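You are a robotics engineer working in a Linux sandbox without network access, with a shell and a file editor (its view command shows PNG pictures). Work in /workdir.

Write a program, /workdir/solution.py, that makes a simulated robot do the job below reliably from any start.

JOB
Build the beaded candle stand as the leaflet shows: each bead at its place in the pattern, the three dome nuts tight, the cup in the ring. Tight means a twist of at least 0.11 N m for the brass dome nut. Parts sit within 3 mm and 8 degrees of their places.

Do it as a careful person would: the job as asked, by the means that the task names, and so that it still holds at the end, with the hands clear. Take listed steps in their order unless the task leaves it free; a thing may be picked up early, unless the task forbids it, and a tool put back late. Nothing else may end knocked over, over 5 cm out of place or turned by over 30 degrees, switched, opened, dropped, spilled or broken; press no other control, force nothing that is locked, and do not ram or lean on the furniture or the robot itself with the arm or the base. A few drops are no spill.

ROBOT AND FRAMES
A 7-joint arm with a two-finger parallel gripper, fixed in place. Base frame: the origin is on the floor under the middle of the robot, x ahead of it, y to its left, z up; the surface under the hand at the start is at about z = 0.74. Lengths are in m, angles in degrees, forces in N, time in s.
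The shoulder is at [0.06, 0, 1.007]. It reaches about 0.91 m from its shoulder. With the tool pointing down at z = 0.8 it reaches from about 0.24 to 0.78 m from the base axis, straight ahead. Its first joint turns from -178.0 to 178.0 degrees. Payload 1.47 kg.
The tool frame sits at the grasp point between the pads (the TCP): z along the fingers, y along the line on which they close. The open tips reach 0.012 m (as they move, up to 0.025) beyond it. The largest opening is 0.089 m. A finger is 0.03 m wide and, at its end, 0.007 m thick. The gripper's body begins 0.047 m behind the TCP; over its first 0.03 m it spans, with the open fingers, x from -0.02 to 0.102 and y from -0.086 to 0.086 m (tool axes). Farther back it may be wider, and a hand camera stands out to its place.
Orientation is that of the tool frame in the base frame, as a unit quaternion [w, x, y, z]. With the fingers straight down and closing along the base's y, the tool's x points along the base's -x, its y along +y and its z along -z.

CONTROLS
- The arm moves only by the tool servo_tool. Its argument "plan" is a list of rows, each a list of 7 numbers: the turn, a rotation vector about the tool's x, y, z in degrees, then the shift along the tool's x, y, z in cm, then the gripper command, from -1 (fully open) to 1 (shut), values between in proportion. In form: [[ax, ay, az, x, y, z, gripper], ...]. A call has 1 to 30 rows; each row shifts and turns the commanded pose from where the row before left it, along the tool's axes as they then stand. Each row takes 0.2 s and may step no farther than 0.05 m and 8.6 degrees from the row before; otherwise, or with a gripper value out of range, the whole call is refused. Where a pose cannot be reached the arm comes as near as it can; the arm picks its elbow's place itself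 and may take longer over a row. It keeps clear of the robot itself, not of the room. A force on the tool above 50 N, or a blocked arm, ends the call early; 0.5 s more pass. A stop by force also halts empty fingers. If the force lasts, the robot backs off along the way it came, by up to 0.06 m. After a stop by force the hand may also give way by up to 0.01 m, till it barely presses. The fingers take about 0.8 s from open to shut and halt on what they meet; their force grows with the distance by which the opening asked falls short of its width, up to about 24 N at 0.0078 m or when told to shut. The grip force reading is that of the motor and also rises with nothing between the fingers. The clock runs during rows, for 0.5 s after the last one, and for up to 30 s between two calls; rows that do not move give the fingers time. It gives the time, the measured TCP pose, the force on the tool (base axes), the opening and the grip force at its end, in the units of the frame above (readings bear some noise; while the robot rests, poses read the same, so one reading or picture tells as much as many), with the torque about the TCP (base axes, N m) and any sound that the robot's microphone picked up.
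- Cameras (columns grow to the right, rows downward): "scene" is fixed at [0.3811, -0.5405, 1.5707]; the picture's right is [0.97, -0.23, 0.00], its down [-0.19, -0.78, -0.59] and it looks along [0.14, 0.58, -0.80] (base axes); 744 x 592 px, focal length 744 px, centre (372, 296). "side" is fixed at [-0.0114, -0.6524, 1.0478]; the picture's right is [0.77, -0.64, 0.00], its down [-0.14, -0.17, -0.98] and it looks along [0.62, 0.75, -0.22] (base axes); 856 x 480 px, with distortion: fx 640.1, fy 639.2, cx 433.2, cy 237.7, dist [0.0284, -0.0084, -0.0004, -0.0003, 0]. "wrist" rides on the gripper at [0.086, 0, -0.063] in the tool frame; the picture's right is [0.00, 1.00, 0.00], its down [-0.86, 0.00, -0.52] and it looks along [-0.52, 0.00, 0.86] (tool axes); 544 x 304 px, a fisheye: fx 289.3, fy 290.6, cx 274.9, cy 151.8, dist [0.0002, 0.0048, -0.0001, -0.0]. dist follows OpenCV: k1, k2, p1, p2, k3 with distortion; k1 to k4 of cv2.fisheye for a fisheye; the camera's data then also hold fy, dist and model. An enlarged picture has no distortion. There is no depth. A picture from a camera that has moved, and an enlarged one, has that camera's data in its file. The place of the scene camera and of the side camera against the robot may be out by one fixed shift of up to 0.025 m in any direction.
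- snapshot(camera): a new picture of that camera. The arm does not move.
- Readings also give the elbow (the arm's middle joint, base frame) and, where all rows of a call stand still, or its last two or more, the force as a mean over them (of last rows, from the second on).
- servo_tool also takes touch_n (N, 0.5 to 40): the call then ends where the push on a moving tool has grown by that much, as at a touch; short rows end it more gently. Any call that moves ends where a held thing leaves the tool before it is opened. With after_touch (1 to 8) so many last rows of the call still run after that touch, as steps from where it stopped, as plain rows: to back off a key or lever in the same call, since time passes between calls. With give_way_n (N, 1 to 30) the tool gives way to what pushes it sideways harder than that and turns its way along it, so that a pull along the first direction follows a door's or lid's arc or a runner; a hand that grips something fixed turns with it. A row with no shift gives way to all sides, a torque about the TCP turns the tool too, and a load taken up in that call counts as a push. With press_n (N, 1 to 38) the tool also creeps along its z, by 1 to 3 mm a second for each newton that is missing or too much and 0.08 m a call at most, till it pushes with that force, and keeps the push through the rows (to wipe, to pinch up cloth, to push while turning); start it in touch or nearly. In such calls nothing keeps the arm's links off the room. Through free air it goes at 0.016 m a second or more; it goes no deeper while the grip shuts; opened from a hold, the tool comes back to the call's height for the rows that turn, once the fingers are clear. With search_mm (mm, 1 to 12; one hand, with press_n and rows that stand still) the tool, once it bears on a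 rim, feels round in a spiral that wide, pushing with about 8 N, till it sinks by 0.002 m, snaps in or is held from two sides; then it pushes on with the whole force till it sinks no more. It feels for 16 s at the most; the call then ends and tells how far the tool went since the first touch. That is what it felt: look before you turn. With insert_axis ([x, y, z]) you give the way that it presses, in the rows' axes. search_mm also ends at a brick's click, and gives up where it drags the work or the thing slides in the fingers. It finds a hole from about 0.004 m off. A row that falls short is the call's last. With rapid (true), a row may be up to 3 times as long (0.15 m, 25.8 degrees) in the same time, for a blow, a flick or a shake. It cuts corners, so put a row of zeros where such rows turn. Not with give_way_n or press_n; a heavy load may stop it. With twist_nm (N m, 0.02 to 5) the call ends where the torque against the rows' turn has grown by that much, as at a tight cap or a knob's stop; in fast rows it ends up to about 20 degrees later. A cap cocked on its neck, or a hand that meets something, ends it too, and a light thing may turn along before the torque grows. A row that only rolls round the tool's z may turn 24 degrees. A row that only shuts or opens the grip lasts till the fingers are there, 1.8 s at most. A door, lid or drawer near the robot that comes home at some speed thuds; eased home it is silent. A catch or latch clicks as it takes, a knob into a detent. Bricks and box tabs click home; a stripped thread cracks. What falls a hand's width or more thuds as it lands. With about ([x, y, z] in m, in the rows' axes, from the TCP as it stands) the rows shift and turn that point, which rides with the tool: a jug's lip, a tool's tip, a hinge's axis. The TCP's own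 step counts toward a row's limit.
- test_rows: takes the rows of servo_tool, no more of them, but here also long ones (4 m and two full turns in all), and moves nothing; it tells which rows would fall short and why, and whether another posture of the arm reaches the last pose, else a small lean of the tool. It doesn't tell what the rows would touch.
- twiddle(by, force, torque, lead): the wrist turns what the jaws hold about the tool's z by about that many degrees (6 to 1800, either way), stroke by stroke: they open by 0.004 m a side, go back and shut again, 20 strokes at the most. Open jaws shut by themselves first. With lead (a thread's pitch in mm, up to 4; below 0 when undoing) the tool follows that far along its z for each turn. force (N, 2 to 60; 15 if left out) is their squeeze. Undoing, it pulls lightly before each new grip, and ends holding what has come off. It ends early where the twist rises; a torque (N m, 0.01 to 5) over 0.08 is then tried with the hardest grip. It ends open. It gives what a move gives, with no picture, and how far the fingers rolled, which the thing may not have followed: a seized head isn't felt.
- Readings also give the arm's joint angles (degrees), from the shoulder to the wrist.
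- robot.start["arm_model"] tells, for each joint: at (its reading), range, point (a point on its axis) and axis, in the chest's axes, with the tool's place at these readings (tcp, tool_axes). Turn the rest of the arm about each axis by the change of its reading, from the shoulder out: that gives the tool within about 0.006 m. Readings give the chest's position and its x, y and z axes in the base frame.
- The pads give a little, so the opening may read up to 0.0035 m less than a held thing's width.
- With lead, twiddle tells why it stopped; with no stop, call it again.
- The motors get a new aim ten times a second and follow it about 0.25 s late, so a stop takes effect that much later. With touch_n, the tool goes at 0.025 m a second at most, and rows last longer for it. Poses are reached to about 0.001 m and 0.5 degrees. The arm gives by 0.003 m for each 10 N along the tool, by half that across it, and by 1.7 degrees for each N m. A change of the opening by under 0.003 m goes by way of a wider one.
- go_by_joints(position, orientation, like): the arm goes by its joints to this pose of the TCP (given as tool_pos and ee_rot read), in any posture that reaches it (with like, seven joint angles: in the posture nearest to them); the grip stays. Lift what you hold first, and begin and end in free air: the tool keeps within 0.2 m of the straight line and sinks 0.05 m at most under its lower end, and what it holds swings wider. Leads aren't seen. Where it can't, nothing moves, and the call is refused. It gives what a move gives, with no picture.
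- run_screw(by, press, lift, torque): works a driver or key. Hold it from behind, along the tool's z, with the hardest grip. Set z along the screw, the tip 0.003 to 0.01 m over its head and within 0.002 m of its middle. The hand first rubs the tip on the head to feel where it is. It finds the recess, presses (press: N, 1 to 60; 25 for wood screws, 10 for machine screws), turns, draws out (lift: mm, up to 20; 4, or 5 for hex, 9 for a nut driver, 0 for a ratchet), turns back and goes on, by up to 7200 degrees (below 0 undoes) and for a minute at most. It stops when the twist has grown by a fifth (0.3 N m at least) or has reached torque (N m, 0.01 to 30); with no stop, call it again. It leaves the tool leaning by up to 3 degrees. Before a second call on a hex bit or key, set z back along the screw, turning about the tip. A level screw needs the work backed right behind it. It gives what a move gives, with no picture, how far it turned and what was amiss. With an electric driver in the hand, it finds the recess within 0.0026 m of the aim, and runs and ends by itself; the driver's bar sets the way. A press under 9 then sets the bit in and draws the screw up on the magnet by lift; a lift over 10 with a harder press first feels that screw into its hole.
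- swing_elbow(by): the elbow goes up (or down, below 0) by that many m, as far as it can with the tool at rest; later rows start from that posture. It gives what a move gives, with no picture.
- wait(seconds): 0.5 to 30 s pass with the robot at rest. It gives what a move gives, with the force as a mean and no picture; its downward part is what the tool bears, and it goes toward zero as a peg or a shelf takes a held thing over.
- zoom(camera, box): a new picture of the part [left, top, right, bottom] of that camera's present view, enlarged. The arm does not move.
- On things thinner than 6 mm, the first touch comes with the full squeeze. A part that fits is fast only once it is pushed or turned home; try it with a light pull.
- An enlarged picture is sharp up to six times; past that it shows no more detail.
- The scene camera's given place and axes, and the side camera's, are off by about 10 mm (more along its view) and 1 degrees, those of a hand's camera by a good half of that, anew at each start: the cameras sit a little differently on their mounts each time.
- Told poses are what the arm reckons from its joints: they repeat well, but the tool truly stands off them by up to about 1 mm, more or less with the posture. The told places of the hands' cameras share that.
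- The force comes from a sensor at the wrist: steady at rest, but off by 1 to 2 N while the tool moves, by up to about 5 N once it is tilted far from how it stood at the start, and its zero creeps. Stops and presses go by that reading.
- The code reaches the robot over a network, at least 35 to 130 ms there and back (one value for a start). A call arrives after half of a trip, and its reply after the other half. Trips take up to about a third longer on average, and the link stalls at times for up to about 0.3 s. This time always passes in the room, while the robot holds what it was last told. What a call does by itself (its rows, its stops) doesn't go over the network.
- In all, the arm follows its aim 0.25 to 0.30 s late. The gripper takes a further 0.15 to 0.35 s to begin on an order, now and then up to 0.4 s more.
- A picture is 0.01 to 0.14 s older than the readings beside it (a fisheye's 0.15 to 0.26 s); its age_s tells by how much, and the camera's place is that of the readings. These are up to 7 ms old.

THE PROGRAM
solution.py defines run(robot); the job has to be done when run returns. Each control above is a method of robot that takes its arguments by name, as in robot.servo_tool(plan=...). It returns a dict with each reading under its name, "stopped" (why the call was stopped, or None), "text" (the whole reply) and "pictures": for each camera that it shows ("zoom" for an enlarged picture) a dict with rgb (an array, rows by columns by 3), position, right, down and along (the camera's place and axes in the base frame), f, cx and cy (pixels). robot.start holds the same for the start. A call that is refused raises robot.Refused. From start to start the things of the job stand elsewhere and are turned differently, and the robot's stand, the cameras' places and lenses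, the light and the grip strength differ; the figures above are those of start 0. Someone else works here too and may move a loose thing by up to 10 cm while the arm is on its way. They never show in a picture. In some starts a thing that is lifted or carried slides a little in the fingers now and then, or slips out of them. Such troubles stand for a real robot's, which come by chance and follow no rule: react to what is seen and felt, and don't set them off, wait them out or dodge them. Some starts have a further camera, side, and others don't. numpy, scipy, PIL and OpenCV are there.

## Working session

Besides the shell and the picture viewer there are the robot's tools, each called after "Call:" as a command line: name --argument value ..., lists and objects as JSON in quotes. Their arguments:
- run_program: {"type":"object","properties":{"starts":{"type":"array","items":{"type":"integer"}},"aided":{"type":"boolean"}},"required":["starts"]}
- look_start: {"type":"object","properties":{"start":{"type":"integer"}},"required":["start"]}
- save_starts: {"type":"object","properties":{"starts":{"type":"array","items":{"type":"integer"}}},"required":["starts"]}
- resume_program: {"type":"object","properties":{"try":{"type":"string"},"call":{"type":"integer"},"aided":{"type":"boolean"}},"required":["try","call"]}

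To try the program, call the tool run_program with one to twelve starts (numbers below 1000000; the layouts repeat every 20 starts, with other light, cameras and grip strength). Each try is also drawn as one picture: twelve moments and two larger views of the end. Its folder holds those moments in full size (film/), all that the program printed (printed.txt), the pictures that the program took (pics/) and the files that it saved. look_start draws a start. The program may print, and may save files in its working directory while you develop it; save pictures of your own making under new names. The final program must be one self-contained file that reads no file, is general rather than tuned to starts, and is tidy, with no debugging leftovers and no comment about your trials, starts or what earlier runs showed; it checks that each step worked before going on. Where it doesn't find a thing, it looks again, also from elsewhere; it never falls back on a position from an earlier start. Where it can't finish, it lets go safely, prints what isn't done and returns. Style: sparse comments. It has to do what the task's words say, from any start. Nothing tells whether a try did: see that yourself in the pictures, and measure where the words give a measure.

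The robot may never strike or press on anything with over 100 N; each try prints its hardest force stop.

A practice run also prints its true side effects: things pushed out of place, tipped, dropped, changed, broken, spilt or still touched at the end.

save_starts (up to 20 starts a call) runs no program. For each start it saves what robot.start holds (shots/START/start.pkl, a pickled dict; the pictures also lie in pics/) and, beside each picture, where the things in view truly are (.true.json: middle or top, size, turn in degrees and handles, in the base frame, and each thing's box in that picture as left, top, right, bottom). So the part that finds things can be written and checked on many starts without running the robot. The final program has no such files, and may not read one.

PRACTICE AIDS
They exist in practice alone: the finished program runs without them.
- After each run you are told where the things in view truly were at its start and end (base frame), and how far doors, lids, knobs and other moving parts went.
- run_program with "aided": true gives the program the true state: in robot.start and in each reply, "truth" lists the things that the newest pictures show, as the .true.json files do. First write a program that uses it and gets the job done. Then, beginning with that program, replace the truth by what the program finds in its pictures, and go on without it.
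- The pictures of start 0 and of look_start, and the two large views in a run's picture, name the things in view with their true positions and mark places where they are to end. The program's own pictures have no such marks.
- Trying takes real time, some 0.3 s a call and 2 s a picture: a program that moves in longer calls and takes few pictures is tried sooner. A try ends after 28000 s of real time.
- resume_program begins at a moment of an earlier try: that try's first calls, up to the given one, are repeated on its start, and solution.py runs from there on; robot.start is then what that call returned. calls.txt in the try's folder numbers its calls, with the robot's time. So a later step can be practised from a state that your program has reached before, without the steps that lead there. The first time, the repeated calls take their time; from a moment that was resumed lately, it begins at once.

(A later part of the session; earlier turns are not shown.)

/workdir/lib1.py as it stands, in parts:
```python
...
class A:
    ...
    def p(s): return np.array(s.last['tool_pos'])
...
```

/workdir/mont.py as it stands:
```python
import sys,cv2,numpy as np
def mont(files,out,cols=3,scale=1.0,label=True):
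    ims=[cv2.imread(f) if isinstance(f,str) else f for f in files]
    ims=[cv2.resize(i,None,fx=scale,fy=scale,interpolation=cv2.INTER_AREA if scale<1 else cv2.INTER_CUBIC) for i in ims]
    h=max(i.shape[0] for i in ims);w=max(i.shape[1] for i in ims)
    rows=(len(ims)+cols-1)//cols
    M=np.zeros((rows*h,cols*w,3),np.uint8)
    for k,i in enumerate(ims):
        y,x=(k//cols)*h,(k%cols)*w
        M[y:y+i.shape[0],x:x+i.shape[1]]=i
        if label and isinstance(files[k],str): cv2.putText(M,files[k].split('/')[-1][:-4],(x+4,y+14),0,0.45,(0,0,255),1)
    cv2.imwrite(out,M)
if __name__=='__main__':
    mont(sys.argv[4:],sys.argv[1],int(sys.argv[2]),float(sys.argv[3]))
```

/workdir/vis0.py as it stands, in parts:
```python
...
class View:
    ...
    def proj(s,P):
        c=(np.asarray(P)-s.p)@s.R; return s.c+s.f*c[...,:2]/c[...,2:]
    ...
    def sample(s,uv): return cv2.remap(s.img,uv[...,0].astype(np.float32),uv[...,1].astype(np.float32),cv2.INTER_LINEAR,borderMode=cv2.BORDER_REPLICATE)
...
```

View /workdir/tmp/m.png

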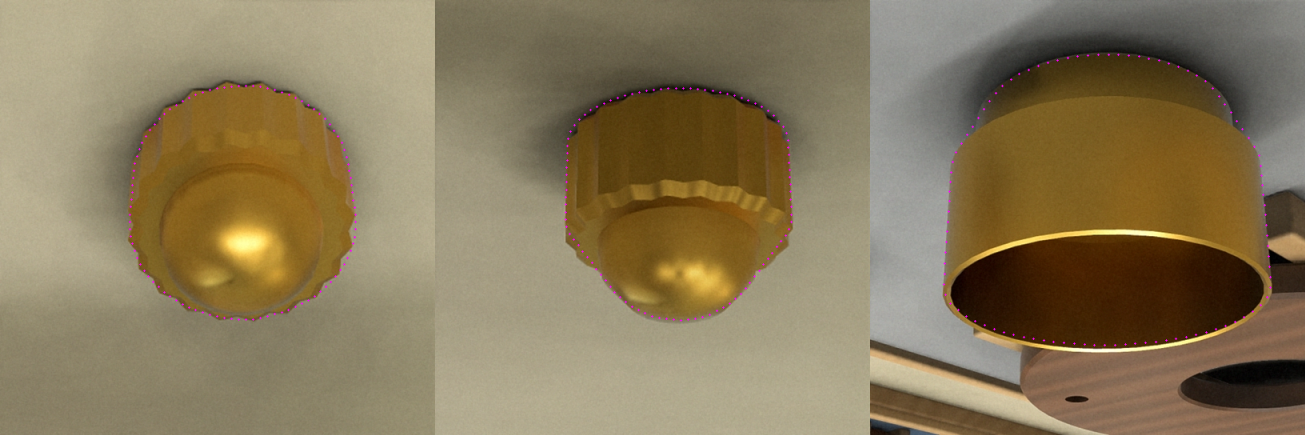

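Call:
run_program --starts '[0,4,5,6,7,8,9,10,13,14,17,19]'

```text
start 0: the program ran to its end; ended at 18 s after 11 calls; force stops 0; side effects: none; picture: runs/007_start0/film.png
truly, at the start (base frame, m): brown wooden bead middle [0.79, 0.128, 0.757], turned -90.0 degrees; brown wooden bead middle [0.49, 0.112, 0.749], turned -55.0 degrees; brown wooden bead middle [0.682, 0.17, 0.757], turned -179.0 degrees; red round bead middle [0.632, 0.102, 0.757], turned 127.0 degrees; yellow round bead middle [0.434, 0.11, 0.749], turned -55.0 degrees; blue round bead middle [0.648, 0.361, 0.749], turned -157.0 degrees; blue round bead middle [0.719, 0.309, 0.749], turned 128.0 degrees; red round bead middle [0.79, 0.185, 0.757], turned -90.0 degrees; yellow round bead middle [0.574, 0.154, 0.757], turned 91.0 degrees; yellow round bead middle [0.627, 0.212, 0.757], turned 79.0 degrees; blue round bead middle [0.777, 0.259, 0.757], turned -179.0 degrees; red round bead middle [0.739, 0.102, 0.757], turned 67.0 degrees; white faceted bead middle [0.682, 0.128, 0.757], turned -90.0 degrees; white faceted bead middle [0.736, 0.185, 0.757], turned -90.0 degrees; white faceted bead middle [0.672, 0.27, 0.757], turned -170.0 degrees; wooden top ring middle [0.742, -0.22, 0.762], turned -90.0 degrees
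truly, at the end (base frame, m): brown wooden bead middle [0.79, 0.128, 0.757], turned -90.0 degrees; brown wooden bead middle [0.49, 0.112, 0.749], turned -55.0 degrees; brown wooden bead middle [0.682, 0.17, 0.757], turned -179.0 degrees; red round bead middle [0.632, 0.102, 0.757], turned 127.0 degrees; yellow round bead middle [0.434, 0.11, 0.749], turned -55.0 degrees; blue round bead middle [0.648, 0.361, 0.749], turned -157.0 degrees; blue round bead middle [0.719, 0.309, 0.749], turned 128.0 degrees; red round bead middle [0.79, 0.185, 0.757], turned -90.0 degrees; yellow round bead middle [0.574, 0.154, 0.757], turned 91.0 degrees; yellow round bead middle [0.627, 0.212, 0.757], turned 79.0 degrees; blue round bead middle [0.777, 0.259, 0.757], turned -179.0 degrees; red round bead middle [0.739, 0.102, 0.757], turned 67.0 degrees; white faceted bead middle [0.682, 0.128, 0.757], turned -90.0 degrees; white faceted bead middle [0.736, 0.185, 0.757], turned -90.0 degrees; white faceted bead middle [0.672, 0.27, 0.757], turned -170.0 degrees; wooden top ring middle [0.742, -0.22, 0.762], turned -90.0 degrees

start 4: the program ran to its end; ended at 16 s after 11 calls; force stops 0; side effects: none; picture: runs/007_start4/film.png
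truly, at the start (base frame, m): brown wooden bead middle [0.753, 0.027, 0.757], turned 8.0 degrees; brown wooden bead middle [0.524, 0.085, 0.757], turned -90.0 degrees; brown wooden bead middle [0.632, 0.085, 0.757], turned -90.0 degrees; red round bead middle [0.578, 0.028, 0.757], turned -90.0 degrees; yellow round bead middle [0.383, 0.176, 0.749], turned 119.0 degrees; blue round bead middle [0.578, 0.142, 0.757], turned -90.0 degrees; blue round bead middle [0.686, 0.126, 0.757], turned -22.0 degrees; red round bead middle [0.757, 0.1, 0.757], turned 99.0 degrees; yellow round bead middle [0.434, 0.087, 0.749], turned 84.0 degrees; yellow round bead middle [0.578, 0.085, 0.757], turned -90.0 degrees; blue round bead middle [0.744, 0.171, 0.758], turned -11.0 degrees; red round bead middle [0.686, 0.028, 0.757], turned -90.0 degrees; white faceted bead middle [0.628, 0.005, 0.757], turned -70.0 degrees; white faceted bead middle [0.686, 0.085, 0.757], turned -90.0 degrees; white faceted bead middle [0.577, 0.198, 0.749], turned -131.0 degrees; wooden top ring middle [0.692, -0.32, 0.762], turned -90.0 degrees
truly, at the end (base frame, m): brown wooden bead middle [0.753, 0.027, 0.757], turned 8.0 degrees; brown wooden bead middle [0.524, 0.085, 0.757], turned -90.0 degrees; brown wooden bead middle [0.632, 0.085, 0.757], turned -90.0 degrees; red round bead middle [0.578, 0.028, 0.757], turned -90.0 degrees; yellow round bead middle [0.383, 0.176, 0.749], turned 119.0 degrees; blue round bead middle [0.578, 0.142, 0.757], turned -90.0 degrees; blue round bead middle [0.686, 0.126, 0.757], turned -22.0 degrees; red round bead middle [0.757, 0.1, 0.757], turned 99.0 degrees; yellow round bead middle [0.434, 0.087, 0.749], turned 84.0 degrees; yellow round bead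 middle [0.578, 0.085, 0.757], turned -90.0 degrees; blue round bead middle [0.744, 0.171, 0.758], turned -11.0 degrees; red round bead middle [0.686, 0.028, 0.757], turned -90.0 degrees; white faceted bead middle [0.628, 0.005, 0.757], turned -70.0 degrees; white faceted bead middle [0.686, 0.085, 0.757], turned -90.0 degrees; white faceted bead middle [0.577, 0.198, 0.749], turned -131.0 degrees; wooden top ring middle [0.692, -0.32, 0.762], turned -90.0 degrees

start 5: the program ran to its end; ended at 19 s after 11 calls; force stops 0; side effects: none; picture: runs/007_start5/film.png
truly, at the start (base frame, m): brown wooden bead middle [0.745, 0.094, 0.757], turned -10.0 degrees; brown wooden bead middle [0.433, 0.191, 0.749], turned -162.0 degrees; brown wooden bead middle [0.632, 0.135, 0.757], turned -90.0 degrees; red round bead middle [0.578, 0.078, 0.757], turned -90.0 degrees; yellow round bead middle [0.508, 0.21, 0.757], turned -67.0 degrees; blue round bead middle [0.578, 0.192, 0.757], turned -90.0 degrees; blue round bead middle [0.706, 0.204, 0.757], turned -33.0 degrees; red round bead middle [0.757, 0.149, 0.757], turned 18.0 degrees; yellow round bead middle [0.401, 0.125, 0.749], turned -82.0 degrees; yellow round bead middle [0.578, 0.135, 0.757], turned -90.0 degrees; blue round bead middle [0.749, 0.317, 0.749], turned 122.0 degrees; red round bead middle [0.686, 0.078, 0.757], turned -90.0 degrees; white faceted bead middle [0.621, 0.05, 0.757], turned -68.0 degrees; white faceted bead middle [0.686, 0.135, 0.757], turned -90.0 degrees; white faceted bead middle [0.651, 0.298, 0.749], turned -17.0 degrees; wooden top ring middle [0.692, -0.27, 0.762], turned -90.0 degrees
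truly, at the end (base frame, m): brown wooden bead middle [0.745, 0.094, 0.757], turned -10.0 degrees; brown wooden bead middle [0.433, 0.191, 0.749], turned -162.0 degrees; brown wooden bead middle [0.632, 0.135, 0.757], turned -90.0 degrees; red round bead middle [0.578, 0.078, 0.757], turned -90.0 degrees; yellow round bead middle [0.508, 0.21, 0.757], turned -67.0 degrees; blue round bead middle [0.578, 0.192, 0.757], turned -90.0 degrees; blue round bead middle [0.706, 0.204, 0.757], turned -33.0 degrees; red round bead middle [0.757, 0.149, 0.757], turned 18.0 degrees; yellow round bead middle [0.401, 0.125, 0.749], turned -82.0 degrees; yellow round bead middle [0.578, 0.135, 0.757], turned -90.0 degrees; blue round bead middle [0.749, 0.317, 0.749], turned 122.0 degrees; red round bead middle [0.686, 0.078, 0.757], turned -90.0 degrees; white faceted bead middle [0.621, 0.05, 0.757], turned -68.0 degrees; white faceted bead middle [0.686, 0.135, 0.757], turned -90.0 degrees; white faceted bead middle [0.651, 0.298, 0.749], turned -17.0 degrees; wooden top ring middle [0.692, -0.27, 0.762], turned -90.0 degrees

start 6: the program ran to its end; ended at 18 s after 11 calls; force stops 0; side effects: none; picture: runs/007_start6/film.png
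truly, at the start (base frame, m): brown wooden bead middle [0.729, 0.244, 0.757], turned 42.0 degrees; brown wooden bead middle [0.475, 0.276, 0.749], turned 169.0 degrees; brown wooden bead middle [0.623, 0.322, 0.757], turned 37.0 degrees; red round bead middle [0.588, 0.215, 0.757], turned -31.0 degrees; yellow round bead middle [0.45, 0.369, 0.749], turned 69.0 degrees; blue round bead middle [0.578, 0.342, 0.757], turned -90.0 degrees; blue round bead middle [0.714, 0.431, 0.749], turned 43.0 degrees; red round bead middle [0.74, 0.285, 0.757], turned -90.0 degrees; yellow round bead middle [0.431, 0.068, 0.749], turned -110.0 degrees; yellow round bead middle [0.578, 0.285, 0.757], turned -90.0 degrees; blue round bead middle [0.761, 0.352, 0.757], turned -122.0 degrees; red round bead middle [0.674, 0.235, 0.757], turned 13.0 degrees; white faceted bead middle [0.632, 0.228, 0.757], turned -90.0 degrees; white faceted bead middle [0.686, 0.285, 0.757], turned -90.0 degrees; white faceted bead middle [0.625, 0.445, 0.749], turned 107.0 degrees; wooden top ring middle [0.692, -0.12, 0.762], turned -90.0 degrees
truly, at the end (base frame, m): brown wooden bead middle [0.729, 0.244, 0.757], turned 42.0 degrees; brown wooden bead middle [0.475, 0.276, 0.749], turned 169.0 degrees; brown wooden bead middle [0.623, 0.322, 0.757], turned 37.0 degrees; red round bead middle [0.588, 0.215, 0.757], turned -31.0 degrees; yellow round bead middle [0.45, 0.369, 0.749], turned 69.0 degrees; blue round bead middle [0.578, 0.342, 0.757], turned -90.0 degrees; blue round bead middle [0.714, 0.431, 0.749], turned 43.0 degrees; red round bead middle [0.74, 0.285, 0.757], turned -90.0 degrees; yellow round bead middle [0.431, 0.068, 0.749], turned -110.0 degrees; yellow round bead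 middle [0.578, 0.285, 0.757], turned -90.0 degrees; blue round bead middle [0.761, 0.352, 0.757], turned -122.0 degrees; red round bead middle [0.674, 0.235, 0.757], turned 13.0 degrees; white faceted bead middle [0.632, 0.228, 0.757], turned -90.0 degrees; white faceted bead middle [0.686, 0.285, 0.757], turned -90.0 degrees; white faceted bead middle [0.625, 0.445, 0.749], turned 107.0 degrees; wooden top ring middle [0.692, -0.12, 0.762], turned -90.0 degrees

start 7: the program ran to its end; ended at 17 s after 11 calls; force stops 0; side effects: none; picture: runs/007_start7/film.png
truly, at the start (base frame, m): brown wooden bead middle [0.738, 0.01, 0.757], turned -7.0 degrees; brown wooden bead middle [0.441, 0.147, 0.749], turned 29.0 degrees; brown wooden bead middle [0.632, 0.085, 0.757], turned -90.0 degrees; red round bead middle [0.578, 0.028, 0.757], turned -90.0 degrees; yellow round bead middle [0.493, 0.232, 0.749], turned -130.0 degrees; blue round bead middle [0.578, 0.142, 0.757], turned -90.0 degrees; blue round bead middle [0.68, 0.225, 0.749], turned -119.0 degrees; red round bead middle [0.74, 0.085, 0.757], turned -90.0 degrees; yellow round bead middle [0.535, 0.069, 0.757], turned 115.0 degrees; yellow round bead middle [0.578, 0.085, 0.757], turned -90.0 degrees; blue round bead middle [0.71, 0.147, 0.757], turned 10.0 degrees; red round bead middle [0.686, 0.028, 0.757], turned -90.0 degrees; white faceted bead middle [0.632, 0.028, 0.757], turned -90.0 degrees; white faceted bead middle [0.686, 0.085, 0.757], turned -90.0 degrees; white faceted bead middle [0.632, 0.142, 0.757], turned -90.0 degrees; wooden top ring middle [0.692, -0.32, 0.762], turned -90.0 degrees
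truly, at the end (base frame, m): brown wooden bead middle [0.738, 0.01, 0.757], turned -7.0 degrees; brown wooden bead middle [0.441, 0.147, 0.749], turned 29.0 degrees; brown wooden bead middle [0.632, 0.085, 0.757], turned -90.0 degrees; red round bead middle [0.578, 0.028, 0.757], turned -90.0 degrees; yellow round bead middle [0.493, 0.232, 0.749], turned -130.0 degrees; blue round bead middle [0.578, 0.142, 0.757], turned -90.0 degrees; blue round bead middle [0.68, 0.225, 0.749], turned -119.0 degrees; red round bead middle [0.74, 0.085, 0.757], turned -90.0 degrees; yellow round bead middle [0.535, 0.069, 0.757], turned 115.0 degrees; yellow round bead middle [0.578, 0.085, 0.757], turned -90.0 degrees; blue round bead middle [0.71, 0.147, 0.757], turned 10.0 degrees; red round bead middle [0.686, 0.028, 0.757], turned -90.0 degrees; white faceted bead middle [0.632, 0.028, 0.757], turned -90.0 degrees; white faceted bead middle [0.686, 0.085, 0.757], turned -90.0 degrees; white faceted bead middle [0.632, 0.142, 0.757], turned -90.0 degrees; wooden top ring middle [0.692, -0.32, 0.762], turned -90.0 degrees

start 8: the program ran to its end; ended at 17 s after 11 calls; force stops 0; side effects: none; picture: runs/007_start8/film.png
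truly, at the start (base frame, m): brown wooden bead middle [0.74, 0.178, 0.757], turned -90.0 degrees; brown wooden bead middle [0.406, 0.172, 0.749], turned 71.0 degrees; brown wooden bead middle [0.632, 0.235, 0.757], turned -90.0 degrees; red round bead middle [0.578, 0.178, 0.757], turned -90.0 degrees; yellow round bead middle [0.309, 0.14, 0.749], turned -133.0 degrees; blue round bead middle [0.487, 0.363, 0.749], turned -136.0 degrees; blue round bead middle [0.71, 0.378, 0.749], turned -27.0 degrees; red round bead middle [0.74, 0.235, 0.757], turned -90.0 degrees; yellow round bead middle [0.524, 0.178, 0.757], turned -90.0 degrees; yellow round bead middle [0.578, 0.235, 0.757], turned -90.0 degrees; blue round bead middle [0.715, 0.271, 0.757], turned -87.0 degrees; red round bead middle [0.691, 0.188, 0.757], turned -173.0 degrees; white faceted bead middle [0.64, 0.189, 0.757], turned 110.0 degrees; white faceted bead middle [0.686, 0.235, 0.757], turned -90.0 degrees; white faceted bead middle [0.632, 0.292, 0.757], turned -90.0 degrees; wooden top ring middle [0.692, -0.17, 0.762], turned -90.0 degrees
truly, at the end (base frame, m): brown wooden bead middle [0.74, 0.178, 0.757], turned -90.0 degrees; brown wooden bead middle [0.406, 0.172, 0.749], turned 71.0 degrees; brown wooden bead middle [0.632, 0.235, 0.757], turned -90.0 degrees; red round bead middle [0.578, 0.178, 0.757], turned -90.0 degrees; yellow round bead middle [0.309, 0.14, 0.749], turned -133.0 degrees; blue round bead middle [0.487, 0.363, 0.749], turned -136.0 degrees; blue round bead middle [0.71, 0.378, 0.749], turned -27.0 degrees; red round bead middle [0.74, 0.235, 0.757], turned -90.0 degrees; yellow round bead middle [0.524, 0.178, 0.757], turned -90.0 degrees; yellow round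 bead middle [0.578, 0.235, 0.757], turned -90.0 degrees; blue round bead middle [0.715, 0.271, 0.757], turned -87.0 degrees; red round bead middle [0.691, 0.188, 0.757], turned -173.0 degrees; white faceted bead middle [0.64, 0.189, 0.757], turned 110.0 degrees; white faceted bead middle [0.686, 0.235, 0.757], turned -90.0 degrees; white faceted bead middle [0.632, 0.292, 0.757], turned -90.0 degrees; wooden top ring middle [0.692, -0.17, 0.762], turned -90.0 degrees

start 9: the program ran to its end; ended at 17 s after 11 calls; force stops 0; side effects: none; picture: runs/007_start9/film.png
truly, at the start (base frame, m): brown wooden bead middle [0.805, 0.11, 0.757], turned -79.0 degrees; brown wooden bead middle [0.574, 0.185, 0.757], turned -90.0 degrees; brown wooden bead middle [0.682, 0.185, 0.757], turned -90.0 degrees; red round bead middle [0.595, 0.134, 0.757], turned 67.0 degrees; yellow round bead middle [0.432, 0.216, 0.749], turned -27.0 degrees; blue round bead middle [0.618, 0.341, 0.749], turned -98.0 degrees; blue round bead middle [0.701, 0.362, 0.749], turned 6.0 degrees; red round bead middle [0.79, 0.185, 0.757], turned -90.0 degrees; yellow round bead middle [0.488, 0.059, 0.749], turned -174.0 degrees; yellow round bead middle [0.628, 0.185, 0.757], turned -90.0 degrees; blue round bead middle [0.79, 0.242, 0.757], turned -90.0 degrees; red round bead middle [0.739, 0.103, 0.757], turned 111.0 degrees; white faceted bead middle [0.688, 0.118, 0.757], turned 106.0 degrees; white faceted bead middle [0.736, 0.185, 0.757], turned -90.0 degrees; white faceted bead middle [0.698, 0.248, 0.757], turned 121.0 degrees; wooden top ring middle [0.737, -0.24, 0.762], turned -92.0 degrees
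truly, at the end (base frame, m): brown wooden bead middle [0.805, 0.11, 0.757], turned -79.0 degrees; brown wooden bead middle [0.574, 0.185, 0.757], turned -90.0 degrees; brown wooden bead middle [0.682, 0.185, 0.757], turned -90.0 degrees; red round bead middle [0.595, 0.134, 0.757], turned 67.0 degrees; yellow round bead middle [0.432, 0.216, 0.749], turned -27.0 degrees; blue round bead middle [0.618, 0.341, 0.749], turned -98.0 degrees; blue round bead middle [0.701, 0.362, 0.749], turned 6.0 degrees; red round bead middle [0.79, 0.185, 0.757], turned -90.0 degrees; yellow round bead middle [0.488, 0.059, 0.749], turned -174.0 degrees; yellow round bead middle [0.628, 0.185, 0.757], turned -90.0 degrees; blue round bead middle [0.79, 0.242, 0.757], turned -90.0 degrees; red round bead middle [0.739, 0.103, 0.757], turned 111.0 degrees; white faceted bead middle [0.688, 0.118, 0.757], turned 106.0 degrees; white faceted bead middle [0.736, 0.185, 0.757], turned -90.0 degrees; white faceted bead middle [0.698, 0.248, 0.757], turned 121.0 degrees; wooden top ring middle [0.737, -0.24, 0.762], turned -92.0 degrees

start 10: the program ran to its end; ended at 17 s after 11 calls; force stops 0; side effects: none; picture: runs/007_start10/film.png
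truly, at the start (base frame, m): brown wooden bead middle [0.756, 0.128, 0.757], turned 165.0 degrees; brown wooden bead middle [0.4, 0.149, 0.749], turned -129.0 degrees; brown wooden bead middle [0.632, 0.185, 0.757], turned -90.0 degrees; red round bead middle [0.578, 0.102, 0.757], turned 179.0 degrees; yellow round bead middle [0.511, 0.325, 0.749], turned -81.0 degrees; blue round bead middle [0.543, 0.306, 0.751], turned 6.0 degrees; blue round bead middle [0.686, 0.242, 0.757], turned -90.0 degrees; red round bead middle [0.74, 0.185, 0.757], turned -90.0 degrees; yellow round bead middle [0.524, 0.128, 0.757], turned -90.0 degrees; yellow round bead middle [0.601, 0.226, 0.757], turned 34.0 degrees; blue round bead middle [0.776, 0.338, 0.749], turned -123.0 degrees; red round bead middle [0.678, 0.109, 0.757], turned 96.0 degrees; white faceted bead middle [0.632, 0.128, 0.757], turned -90.0 degrees; white faceted bead middle [0.686, 0.185, 0.757], turned -90.0 degrees; white faceted bead middle [0.714, 0.323, 0.749], turned 46.0 degrees; wooden top ring middle [0.692, -0.22, 0.762], turned -90.0 degrees
truly, at the end (base frame, m): brown wooden bead middle [0.756, 0.128, 0.757], turned 165.0 degrees; brown wooden bead middle [0.4, 0.149, 0.749], turned -129.0 degrees; brown wooden bead middle [0.632, 0.185, 0.757], turned -90.0 degrees; red round bead middle [0.578, 0.102, 0.757], turned 179.0 degrees; yellow round bead middle [0.511, 0.325, 0.749], turned -81.0 degrees; blue round bead middle [0.543, 0.306, 0.751], turned 6.0 degrees; blue round bead middle [0.686, 0.242, 0.757], turned -90.0 degrees; red round bead middle [0.74, 0.185, 0.757], turned -90.0 degrees; yellow round bead middle [0.524, 0.128, 0.757], turned -90.0 degrees; yellow round bead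 middle [0.601, 0.226, 0.757], turned 34.0 degrees; blue round bead middle [0.776, 0.338, 0.749], turned -123.0 degrees; red round bead middle [0.678, 0.109, 0.757], turned 96.0 degrees; white faceted bead middle [0.632, 0.128, 0.757], turned -90.0 degrees; white faceted bead middle [0.686, 0.185, 0.757], turned -90.0 degrees; white faceted bead middle [0.714, 0.323, 0.749], turned 46.0 degrees; wooden top ring middle [0.692, -0.22, 0.762], turned -90.0 degrees

start 13: the program ran to its end; ended at 18 s after 11 calls; force stops 0; side effects: none; picture: runs/007_start13/film.png
truly, at the start (base frame, m): brown wooden bead middle [0.74, 0.028, 0.757], turned -90.0 degrees; brown wooden bead middle [0.524, 0.085, 0.757], turned -90.0 degrees; brown wooden bead middle [0.622, 0.11, 0.757], turned 11.0 degrees; red round bead middle [0.584, 0.023, 0.757], turned -104.0 degrees; yellow round bead middle [0.45, 0.151, 0.749], turned -86.0 degrees; blue round bead middle [0.569, 0.249, 0.749], turned 32.0 degrees; blue round bead middle [0.73, 0.24, 0.749], turned 59.0 degrees; red round bead middle [0.74, 0.085, 0.757], turned -90.0 degrees; yellow round bead middle [0.535, 0.026, 0.757], turned -1.0 degrees; yellow round bead middle [0.578, 0.085, 0.757], turned -90.0 degrees; blue round bead middle [0.74, 0.142, 0.757], turned -90.0 degrees; red round bead middle [0.686, 0.028, 0.757], turned -90.0 degrees; white faceted bead middle [0.632, 0.028, 0.757], turned -90.0 degrees; white faceted bead middle [0.686, 0.085, 0.757], turned -90.0 degrees; white faceted bead middle [0.636, 0.247, 0.749], turned 107.0 degrees; wooden top ring middle [0.683, -0.333, 0.762], turned -88.0 degrees
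truly, at the end (base frame, m): brown wooden bead middle [0.74, 0.028, 0.757], turned -90.0 degrees; brown wooden bead middle [0.524, 0.085, 0.757], turned -90.0 degrees; brown wooden bead middle [0.622, 0.11, 0.757], turned 11.0 degrees; red round bead middle [0.584, 0.023, 0.757], turned -104.0 degrees; yellow round bead middle [0.45, 0.151, 0.749], turned -86.0 degrees; blue round bead middle [0.569, 0.249, 0.749], turned 32.0 degrees; blue round bead middle [0.73, 0.24, 0.749], turned 59.0 degrees; red round bead middle [0.74, 0.085, 0.757], turned -90.0 degrees; yellow round bead middle [0.535, 0.026, 0.757], turned -1.0 degrees; yellow round bead middle [0.578, 0.085, 0.757], turned -90.0 degrees; blue round bead middle [0.74, 0.142, 0.757], turned -90.0 degrees; red round bead middle [0.686, 0.028, 0.757], turned -90.0 degrees; white faceted bead middle [0.632, 0.028, 0.757], turned -90.0 degrees; white faceted bead middle [0.686, 0.085, 0.757], turned -90.0 degrees; white faceted bead middle [0.636, 0.247, 0.749], turned 107.0 degrees; wooden top ring middle [0.683, -0.333, 0.762], turned -88.0 degrees

start 14: the program ran to its end; ended at 16 s after 11 calls; force stops 0; side effects: none; picture: runs/007_start14/film.png
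truly, at the start (base frame, m): brown wooden bead middle [0.761, 0.055, 0.758], turned -111.0 degrees; brown wooden bead middle [0.42, 0.121, 0.749], turned -174.0 degrees; brown wooden bead middle [0.665, 0.129, 0.757], turned 137.0 degrees; red round bead middle [0.588, 0.092, 0.757], turned 121.0 degrees; yellow round bead middle [0.449, 0.277, 0.749], turned 4.0 degrees; blue round bead middle [0.578, 0.192, 0.757], turned -90.0 degrees; blue round bead middle [0.669, 0.276, 0.749], turned -147.0 degrees; red round bead middle [0.74, 0.135, 0.757], turned -90.0 degrees; yellow round bead middle [0.537, 0.082, 0.757], turned -75.0 degrees; yellow round bead middle [0.578, 0.135, 0.757], turned -90.0 degrees; blue round bead middle [0.751, 0.201, 0.757], turned 32.0 degrees; red round bead middle [0.686, 0.078, 0.757], turned -90.0 degrees; white faceted bead middle [0.632, 0.078, 0.757], turned -90.0 degrees; white faceted bead middle [0.691, 0.175, 0.757], turned 41.0 degrees; white faceted bead middle [0.721, 0.262, 0.749], turned -1.0 degrees; wooden top ring middle [0.685, -0.281, 0.762], turned -89.0 degrees
truly, at the end (base frame, m): brown wooden bead middle [0.761, 0.055, 0.758], turned -111.0 degrees; brown wooden bead middle [0.42, 0.121, 0.749], turned -174.0 degrees; brown wooden bead middle [0.665, 0.129, 0.757], turned 137.0 degrees; red round bead middle [0.588, 0.092, 0.757], turned 121.0 degrees; yellow round bead middle [0.449, 0.277, 0.749], turned 4.0 degrees; blue round bead middle [0.578, 0.192, 0.757], turned -90.0 degrees; blue round bead middle [0.669, 0.276, 0.749], turned -147.0 degrees; red round bead middle [0.74, 0.135, 0.757], turned -90.0 degrees; yellow round bead middle [0.537, 0.082, 0.757], turned -75.0 degrees; yellow round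 bead middle [0.578, 0.135, 0.757], turned -90.0 degrees; blue round bead middle [0.751, 0.201, 0.757], turned 32.0 degrees; red round bead middle [0.686, 0.078, 0.757], turned -90.0 degrees; white faceted bead middle [0.632, 0.078, 0.757], turned -90.0 degrees; white faceted bead middle [0.691, 0.175, 0.757], turned 41.0 degrees; white faceted bead middle [0.721, 0.262, 0.749], turned -1.0 degrees; wooden top ring middle [0.685, -0.281, 0.762], turned -89.0 degrees

start 17: the program ran to its end; ended at 18 s after 11 calls; force stops 0; side effects: none; picture: runs/007_start17/film.png
truly, at the start (base frame, m): brown wooden bead middle [0.74, 0.128, 0.757], turned -90.0 degrees; brown wooden bead middle [0.427, 0.179, 0.749], turned 146.0 degrees; brown wooden bead middle [0.632, 0.185, 0.757], turned -90.0 degrees; red round bead middle [0.578, 0.128, 0.757], turned -90.0 degrees; yellow round bead middle [0.58, 0.333, 0.749], turned -114.0 degrees; blue round bead middle [0.578, 0.242, 0.757], turned -90.0 degrees; blue round bead middle [0.673, 0.34, 0.749], turned -176.0 degrees; red round bead middle [0.746, 0.201, 0.757], turned 4.0 degrees; yellow round bead middle [0.531, 0.141, 0.757], turned 47.0 degrees; yellow round bead middle [0.592, 0.176, 0.757], turned 42.0 degrees; blue round bead middle [0.801, 0.329, 0.749], turned -138.0 degrees; red round bead middle [0.675, 0.13, 0.757], turned -149.0 degrees; white faceted bead middle [0.626, 0.102, 0.757], turned -165.0 degrees; white faceted bead middle [0.686, 0.185, 0.757], turned -90.0 degrees; white faceted bead middle [0.645, 0.262, 0.757], turned 26.0 degrees; wooden top ring middle [0.692, -0.22, 0.762], turned -90.0 degrees
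truly, at the end (base frame, m): brown wooden bead middle [0.74, 0.128, 0.757], turned -90.0 degrees; brown wooden bead middle [0.427, 0.179, 0.749], turned 146.0 degrees; brown wooden bead middle [0.632, 0.185, 0.757], turned -90.0 degrees; red round bead middle [0.578, 0.128, 0.757], turned -90.0 degrees; yellow round bead middle [0.58, 0.333, 0.749], turned -114.0 degrees; blue round bead middle [0.578, 0.242, 0.757], turned -90.0 degrees; blue round bead middle [0.673, 0.34, 0.749], turned -176.0 degrees; red round bead middle [0.746, 0.201, 0.757], turned 4.0 degrees; yellow round bead middle [0.531, 0.141, 0.757], turned 47.0 degrees; yellow round bead middle [0.592, 0.176, 0.757], turned 42.0 degrees; blue round bead middle [0.801, 0.329, 0.749], turned -138.0 degrees; red round bead middle [0.675, 0.13, 0.757], turned -149.0 degrees; white faceted bead middle [0.626, 0.102, 0.757], turned -165.0 degrees; white faceted bead middle [0.686, 0.185, 0.757], turned -90.0 degrees; white faceted bead middle [0.645, 0.262, 0.757], turned 26.0 degrees; wooden top ring middle [0.692, -0.22, 0.762], turned -90.0 degrees

start 19: the program ran to its end; ended at 18 s after 11 calls; force stops 0; side effects: none; picture: runs/007_start19/film.png
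truly, at the start (base frame, m): brown wooden bead middle [0.761, 0.133, 0.757], turned -124.0 degrees; brown wooden bead middle [0.332, 0.041, 0.749], turned -116.0 degrees; brown wooden bead middle [0.632, 0.185, 0.757], turned -90.0 degrees; red round bead middle [0.578, 0.141, 0.757], turned 82.0 degrees; yellow round bead middle [0.539, 0.298, 0.749], turned 129.0 degrees; blue round bead middle [0.578, 0.242, 0.757], turned -90.0 degrees; blue round bead middle [0.656, 0.268, 0.757], turned -7.0 degrees; red round bead middle [0.752, 0.211, 0.757], turned -171.0 degrees; yellow round bead middle [0.532, 0.111, 0.757], turned -123.0 degrees; yellow round bead middle [0.578, 0.185, 0.757], turned -90.0 degrees; blue round bead middle [0.727, 0.256, 0.757], turned -90.0 degrees; red round bead middle [0.686, 0.128, 0.757], turned -90.0 degrees; white faceted bead middle [0.632, 0.128, 0.757], turned -90.0 degrees; white faceted bead middle [0.686, 0.185, 0.757], turned -90.0 degrees; white faceted bead middle [0.606, 0.355, 0.749], turned -79.0 degrees; wooden top ring middle [0.692, -0.22, 0.762], turned -90.0 degrees
truly, at the end (base frame, m): brown wooden bead middle [0.761, 0.133, 0.757], turned -124.0 degrees; brown wooden bead middle [0.332, 0.041, 0.749], turned -116.0 degrees; brown wooden bead middle [0.632, 0.185, 0.757], turned -90.0 degrees; red round bead middle [0.578, 0.141, 0.757], turned 82.0 degrees; yellow round bead middle [0.539, 0.298, 0.749], turned 129.0 degrees; blue round bead middle [0.578, 0.242, 0.757], turned -90.0 degrees; blue round bead middle [0.656, 0.268, 0.757], turned -7.0 degrees; red round bead middle [0.752, 0.211, 0.757], turned -171.0 degrees; yellow round bead middle [0.532, 0.111, 0.757], turned -123.0 degrees;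 yellow round bead middle [0.578, 0.185, 0.757], turned -90.0 degrees; blue round bead middle [0.727, 0.256, 0.757], turned -90.0 degrees; red round bead middle [0.686, 0.128, 0.757], turned -90.0 degrees; white faceted bead middle [0.632, 0.128, 0.757], turned -90.0 degrees; white faceted bead middle [0.686, 0.185, 0.757], turned -90.0 degrees; white faceted bead middle [0.606, 0.355, 0.749], turned -79.0 degrees; wooden top ring middle [0.692, -0.22, 0.762], turned -90.0 degrees
```

```bash
cd /workdir
cat > t6.py <<'EOF'
from vis0 import *
import mont,glob
A=[];B=[]
for s in [0,4,5,6,7,8,9,10,13,14,17,19]:
    L=pickle.load(open(f'runs/007_start{s}/log.pkl','rb'))
    A.append(L[4][1]['rgb'][::-1,::-1,::-1][60:330,90:450].copy())
    if s in (5,7): B+=[l[1]['rgb'][:,:,::-1] for l in L[:4]]
mont.mont(A,'tmp/m.png',4,1.15); mont.mont(B,'tmp/m2.png',4,0.8)
EOF
python3 t6.py
```

```text
(no output)
```

View /workdir/tmp/m.png

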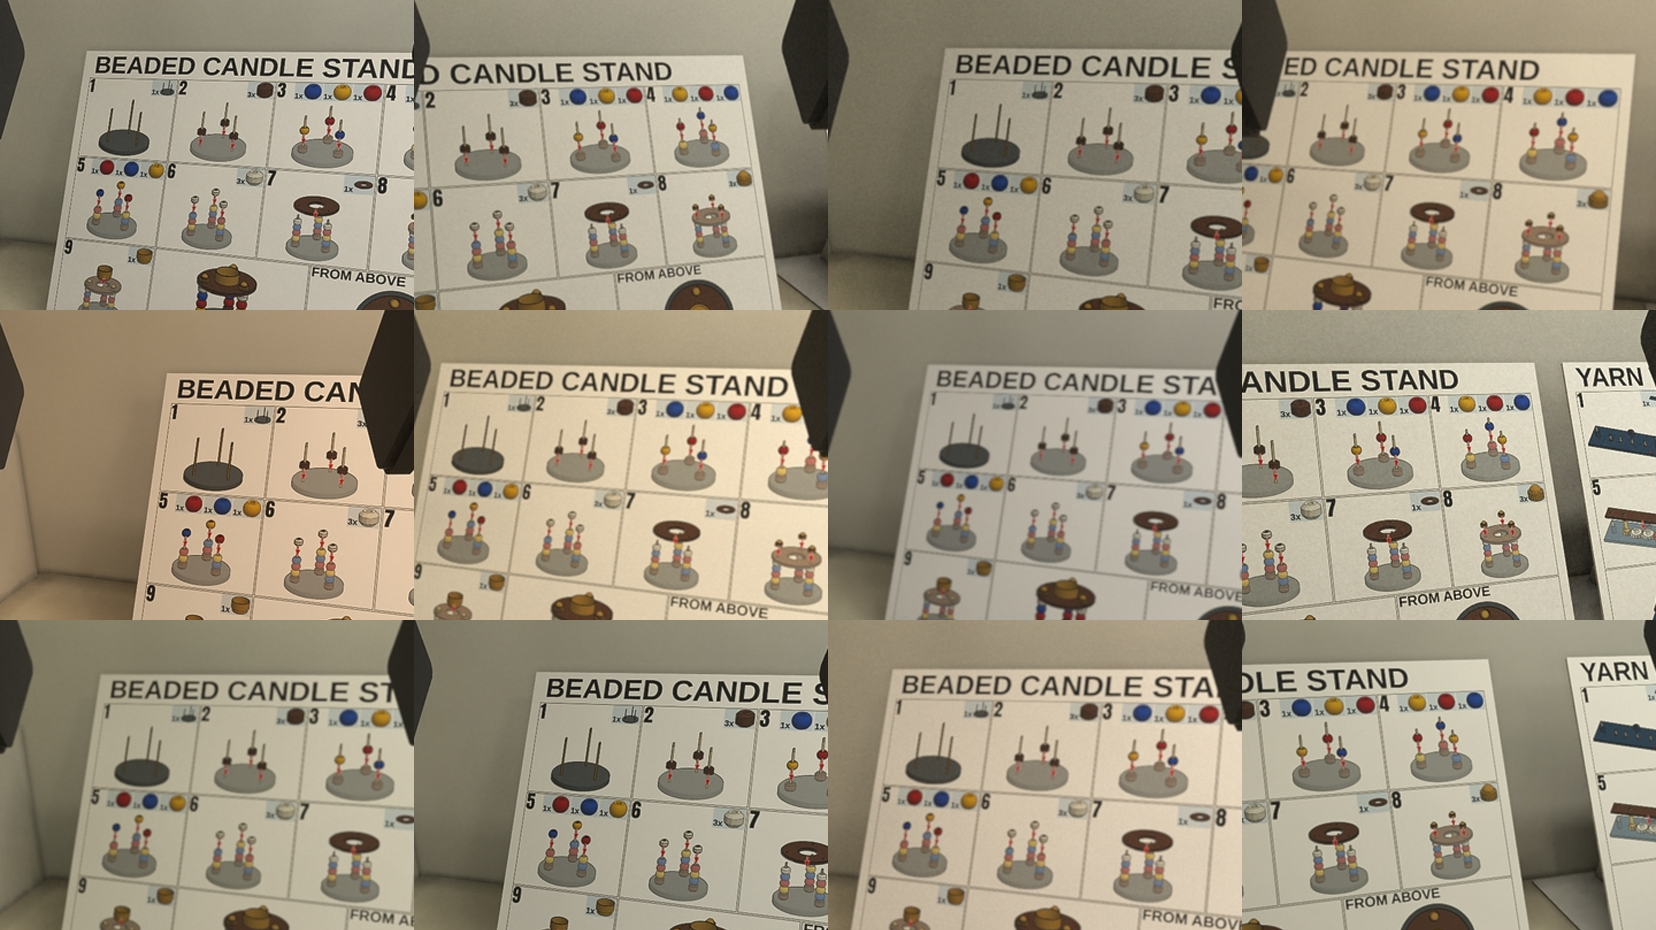

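View /workdir/tmp/m2.png

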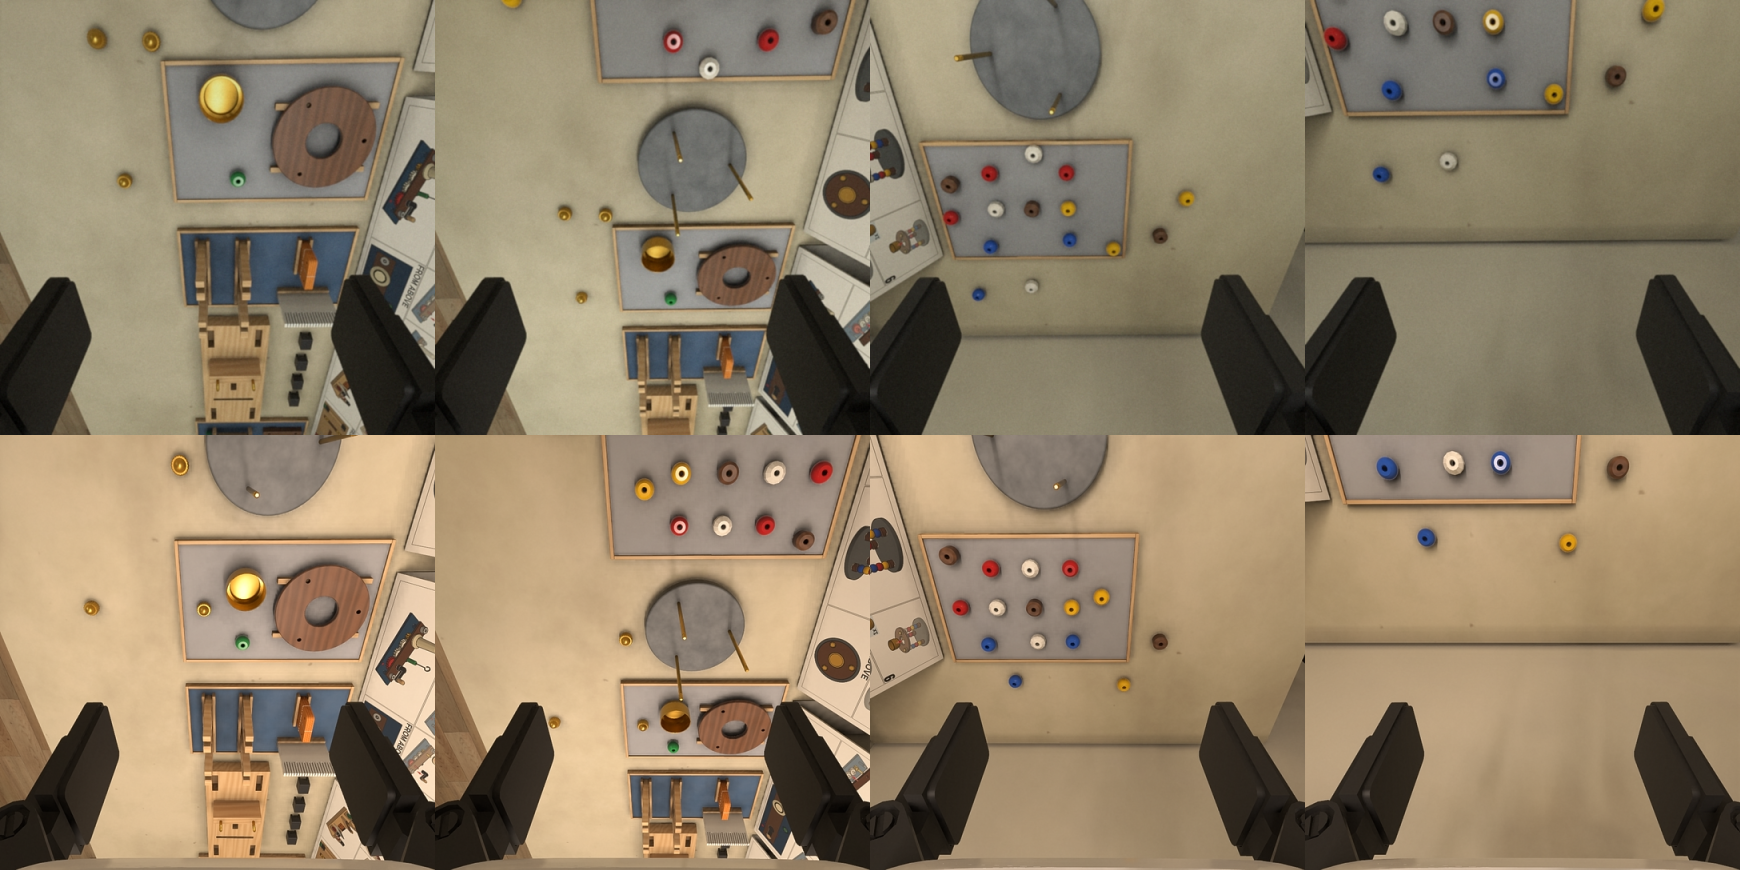

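```bash
cd /workdir; cat > t7.py <<'EOF'
from vis0 import *
import mont,json
np.set_printoptions(suppress=True,linewidth=160,legacy='1.25')
def truth(s):
    T={}
    for c in ['scene','side','wrist']:
        for t in json.load(open(f'shots/{s}/pics/000_{c}.true.json'))['things']: T[(t['name'],tuple(t['centre']))]=t
    return list(T.values())
xs=np.arange(0.22,0.88,0.001);ys=np.arange(-0.55,0.6,0.001)
X,Y=np.meshgrid(xs,ys,indexing='ij');P=np.dstack([X,Y,0*X+0.752])
if __name__=='__main__':
  A=[];C={}
  for s in [0,4,5,6,7,8,9,10,13,14,17,19]:
    L=pickle.load(open(f'runs/007_start{s}/log.pkl','rb'))
    V=[View(l[1]) for l in L[:4]]
    best=np.full(X.shape,9.);M=np.zeros(P.shape,np.float32)
    for v in V:
        uv=v.proj(P); ok=(uv>0).all(2)&(uv[...,0]<543)&(uv[...,1]<325)
        im=v.sample(uv); d=np.abs(np.hypot(X-v.p[0],Y-v.p[1])-0.13)+9*~ok
        ref=np.median(im[ok&(X<0.48)&(X>0.33)],0); im=im/ref*[180,170,135]
        M[d<best]=im[d<best];best=np.minimum(best,d)
    print(s,ref.round(),end=' ')
    for t in truth(s):
        c=t['centre']; d=np.hypot(X-c[0],Y-c[1]); n=t['name'].split()[0]
        m=(d<6) if n!='wooden' else (d>35)&(d<55)
        C.setdefault(n,[]).append(np.median(M[m],0))
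        if n=='wooden':
            C.setdefault('felt',[]).append(np.median(M[np.hypot(X-c[0]+0.16,Y-c[1]+0.04)<0.03],0))
            C.setdefault('base',[]).append(np.median(M[np.hypot(X-c[0]+0.07,Y-c[1]-0.2)<0.03],0))
    A.append(M.clip(0,255).astype(np.uint8)[::-1,::-1,::-1])
  print()
  for n,c in C.items():
    c=np.array(c); f=np.c_[np.log(c[:,0]/c[:,1]),np.log(c[:,2]/c[:,1]),c[:,1]]
    print(n,np.median(c,0).round(),*np.percentile(f,[5,50,95],axis=0).T.round(2))
  mont.mont(A,'tmp/m.png',3,0.55)
EOF
python3 t7.py
```

```text
0 [144. 135. 108.] 4 [188. 178. 148.] 5 [129. 119.  94.] 6 [166. 148. 113.] 7 [171. 146. 112.] 8 [166. 148. 110.] 9 [144. 135. 109.] 10 [196. 187. 155.] 13 [140. 131. 103.] 14 [139. 131. 106.] 17 [157. 141. 109.] 19 [204. 195. 161.] 
brown [164. 156. 127.] [0.04 0.05 0.06] [-0.21 -0.21 -0.19] [150.41 156.27 158.25]
red [164. 156. 127.] [0.04 0.05 0.06] [-0.21 -0.21 -0.19] [150.41 156.27 158.25]
yellow [164. 156. 127.] [0.04 0.05 0.06] [-0.21 -0.21 -0.19] [150.41 156.27 158.25]
blue [164. 156. 127.] [0.04 0.05 0.06] [-0.21 -0.21 -0.19] [150.41 156.27 158.25]
white [164. 156. 127.] [0.04 0.05 0.06] [-0.21 -0.21 -0.19] [150.41 156.27 158.25]
wooden [nan nan nan] [nan nan nan] [nan nan nan] [nan nan nan]
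felt [152. 151. 141.] [0.   0.01 0.01] [-0.07 -0.07 -0.06] [145.68 150.81 153.98]
base [120. 121. 114.] [-0.02 -0.01 -0.  ] [-0.07 -0.06 -0.04] [116.66 121.46 125.22]
numpy/_core/fromnumeric.py:3860: RuntimeWarning: Mean of empty slice.
  return _methods._mean(a, axis=axis, dtype=dtype,
numpy/_core/_methods.py:136: RuntimeWarning: invalid value encountered in divide
  ret = um.true_divide(
```

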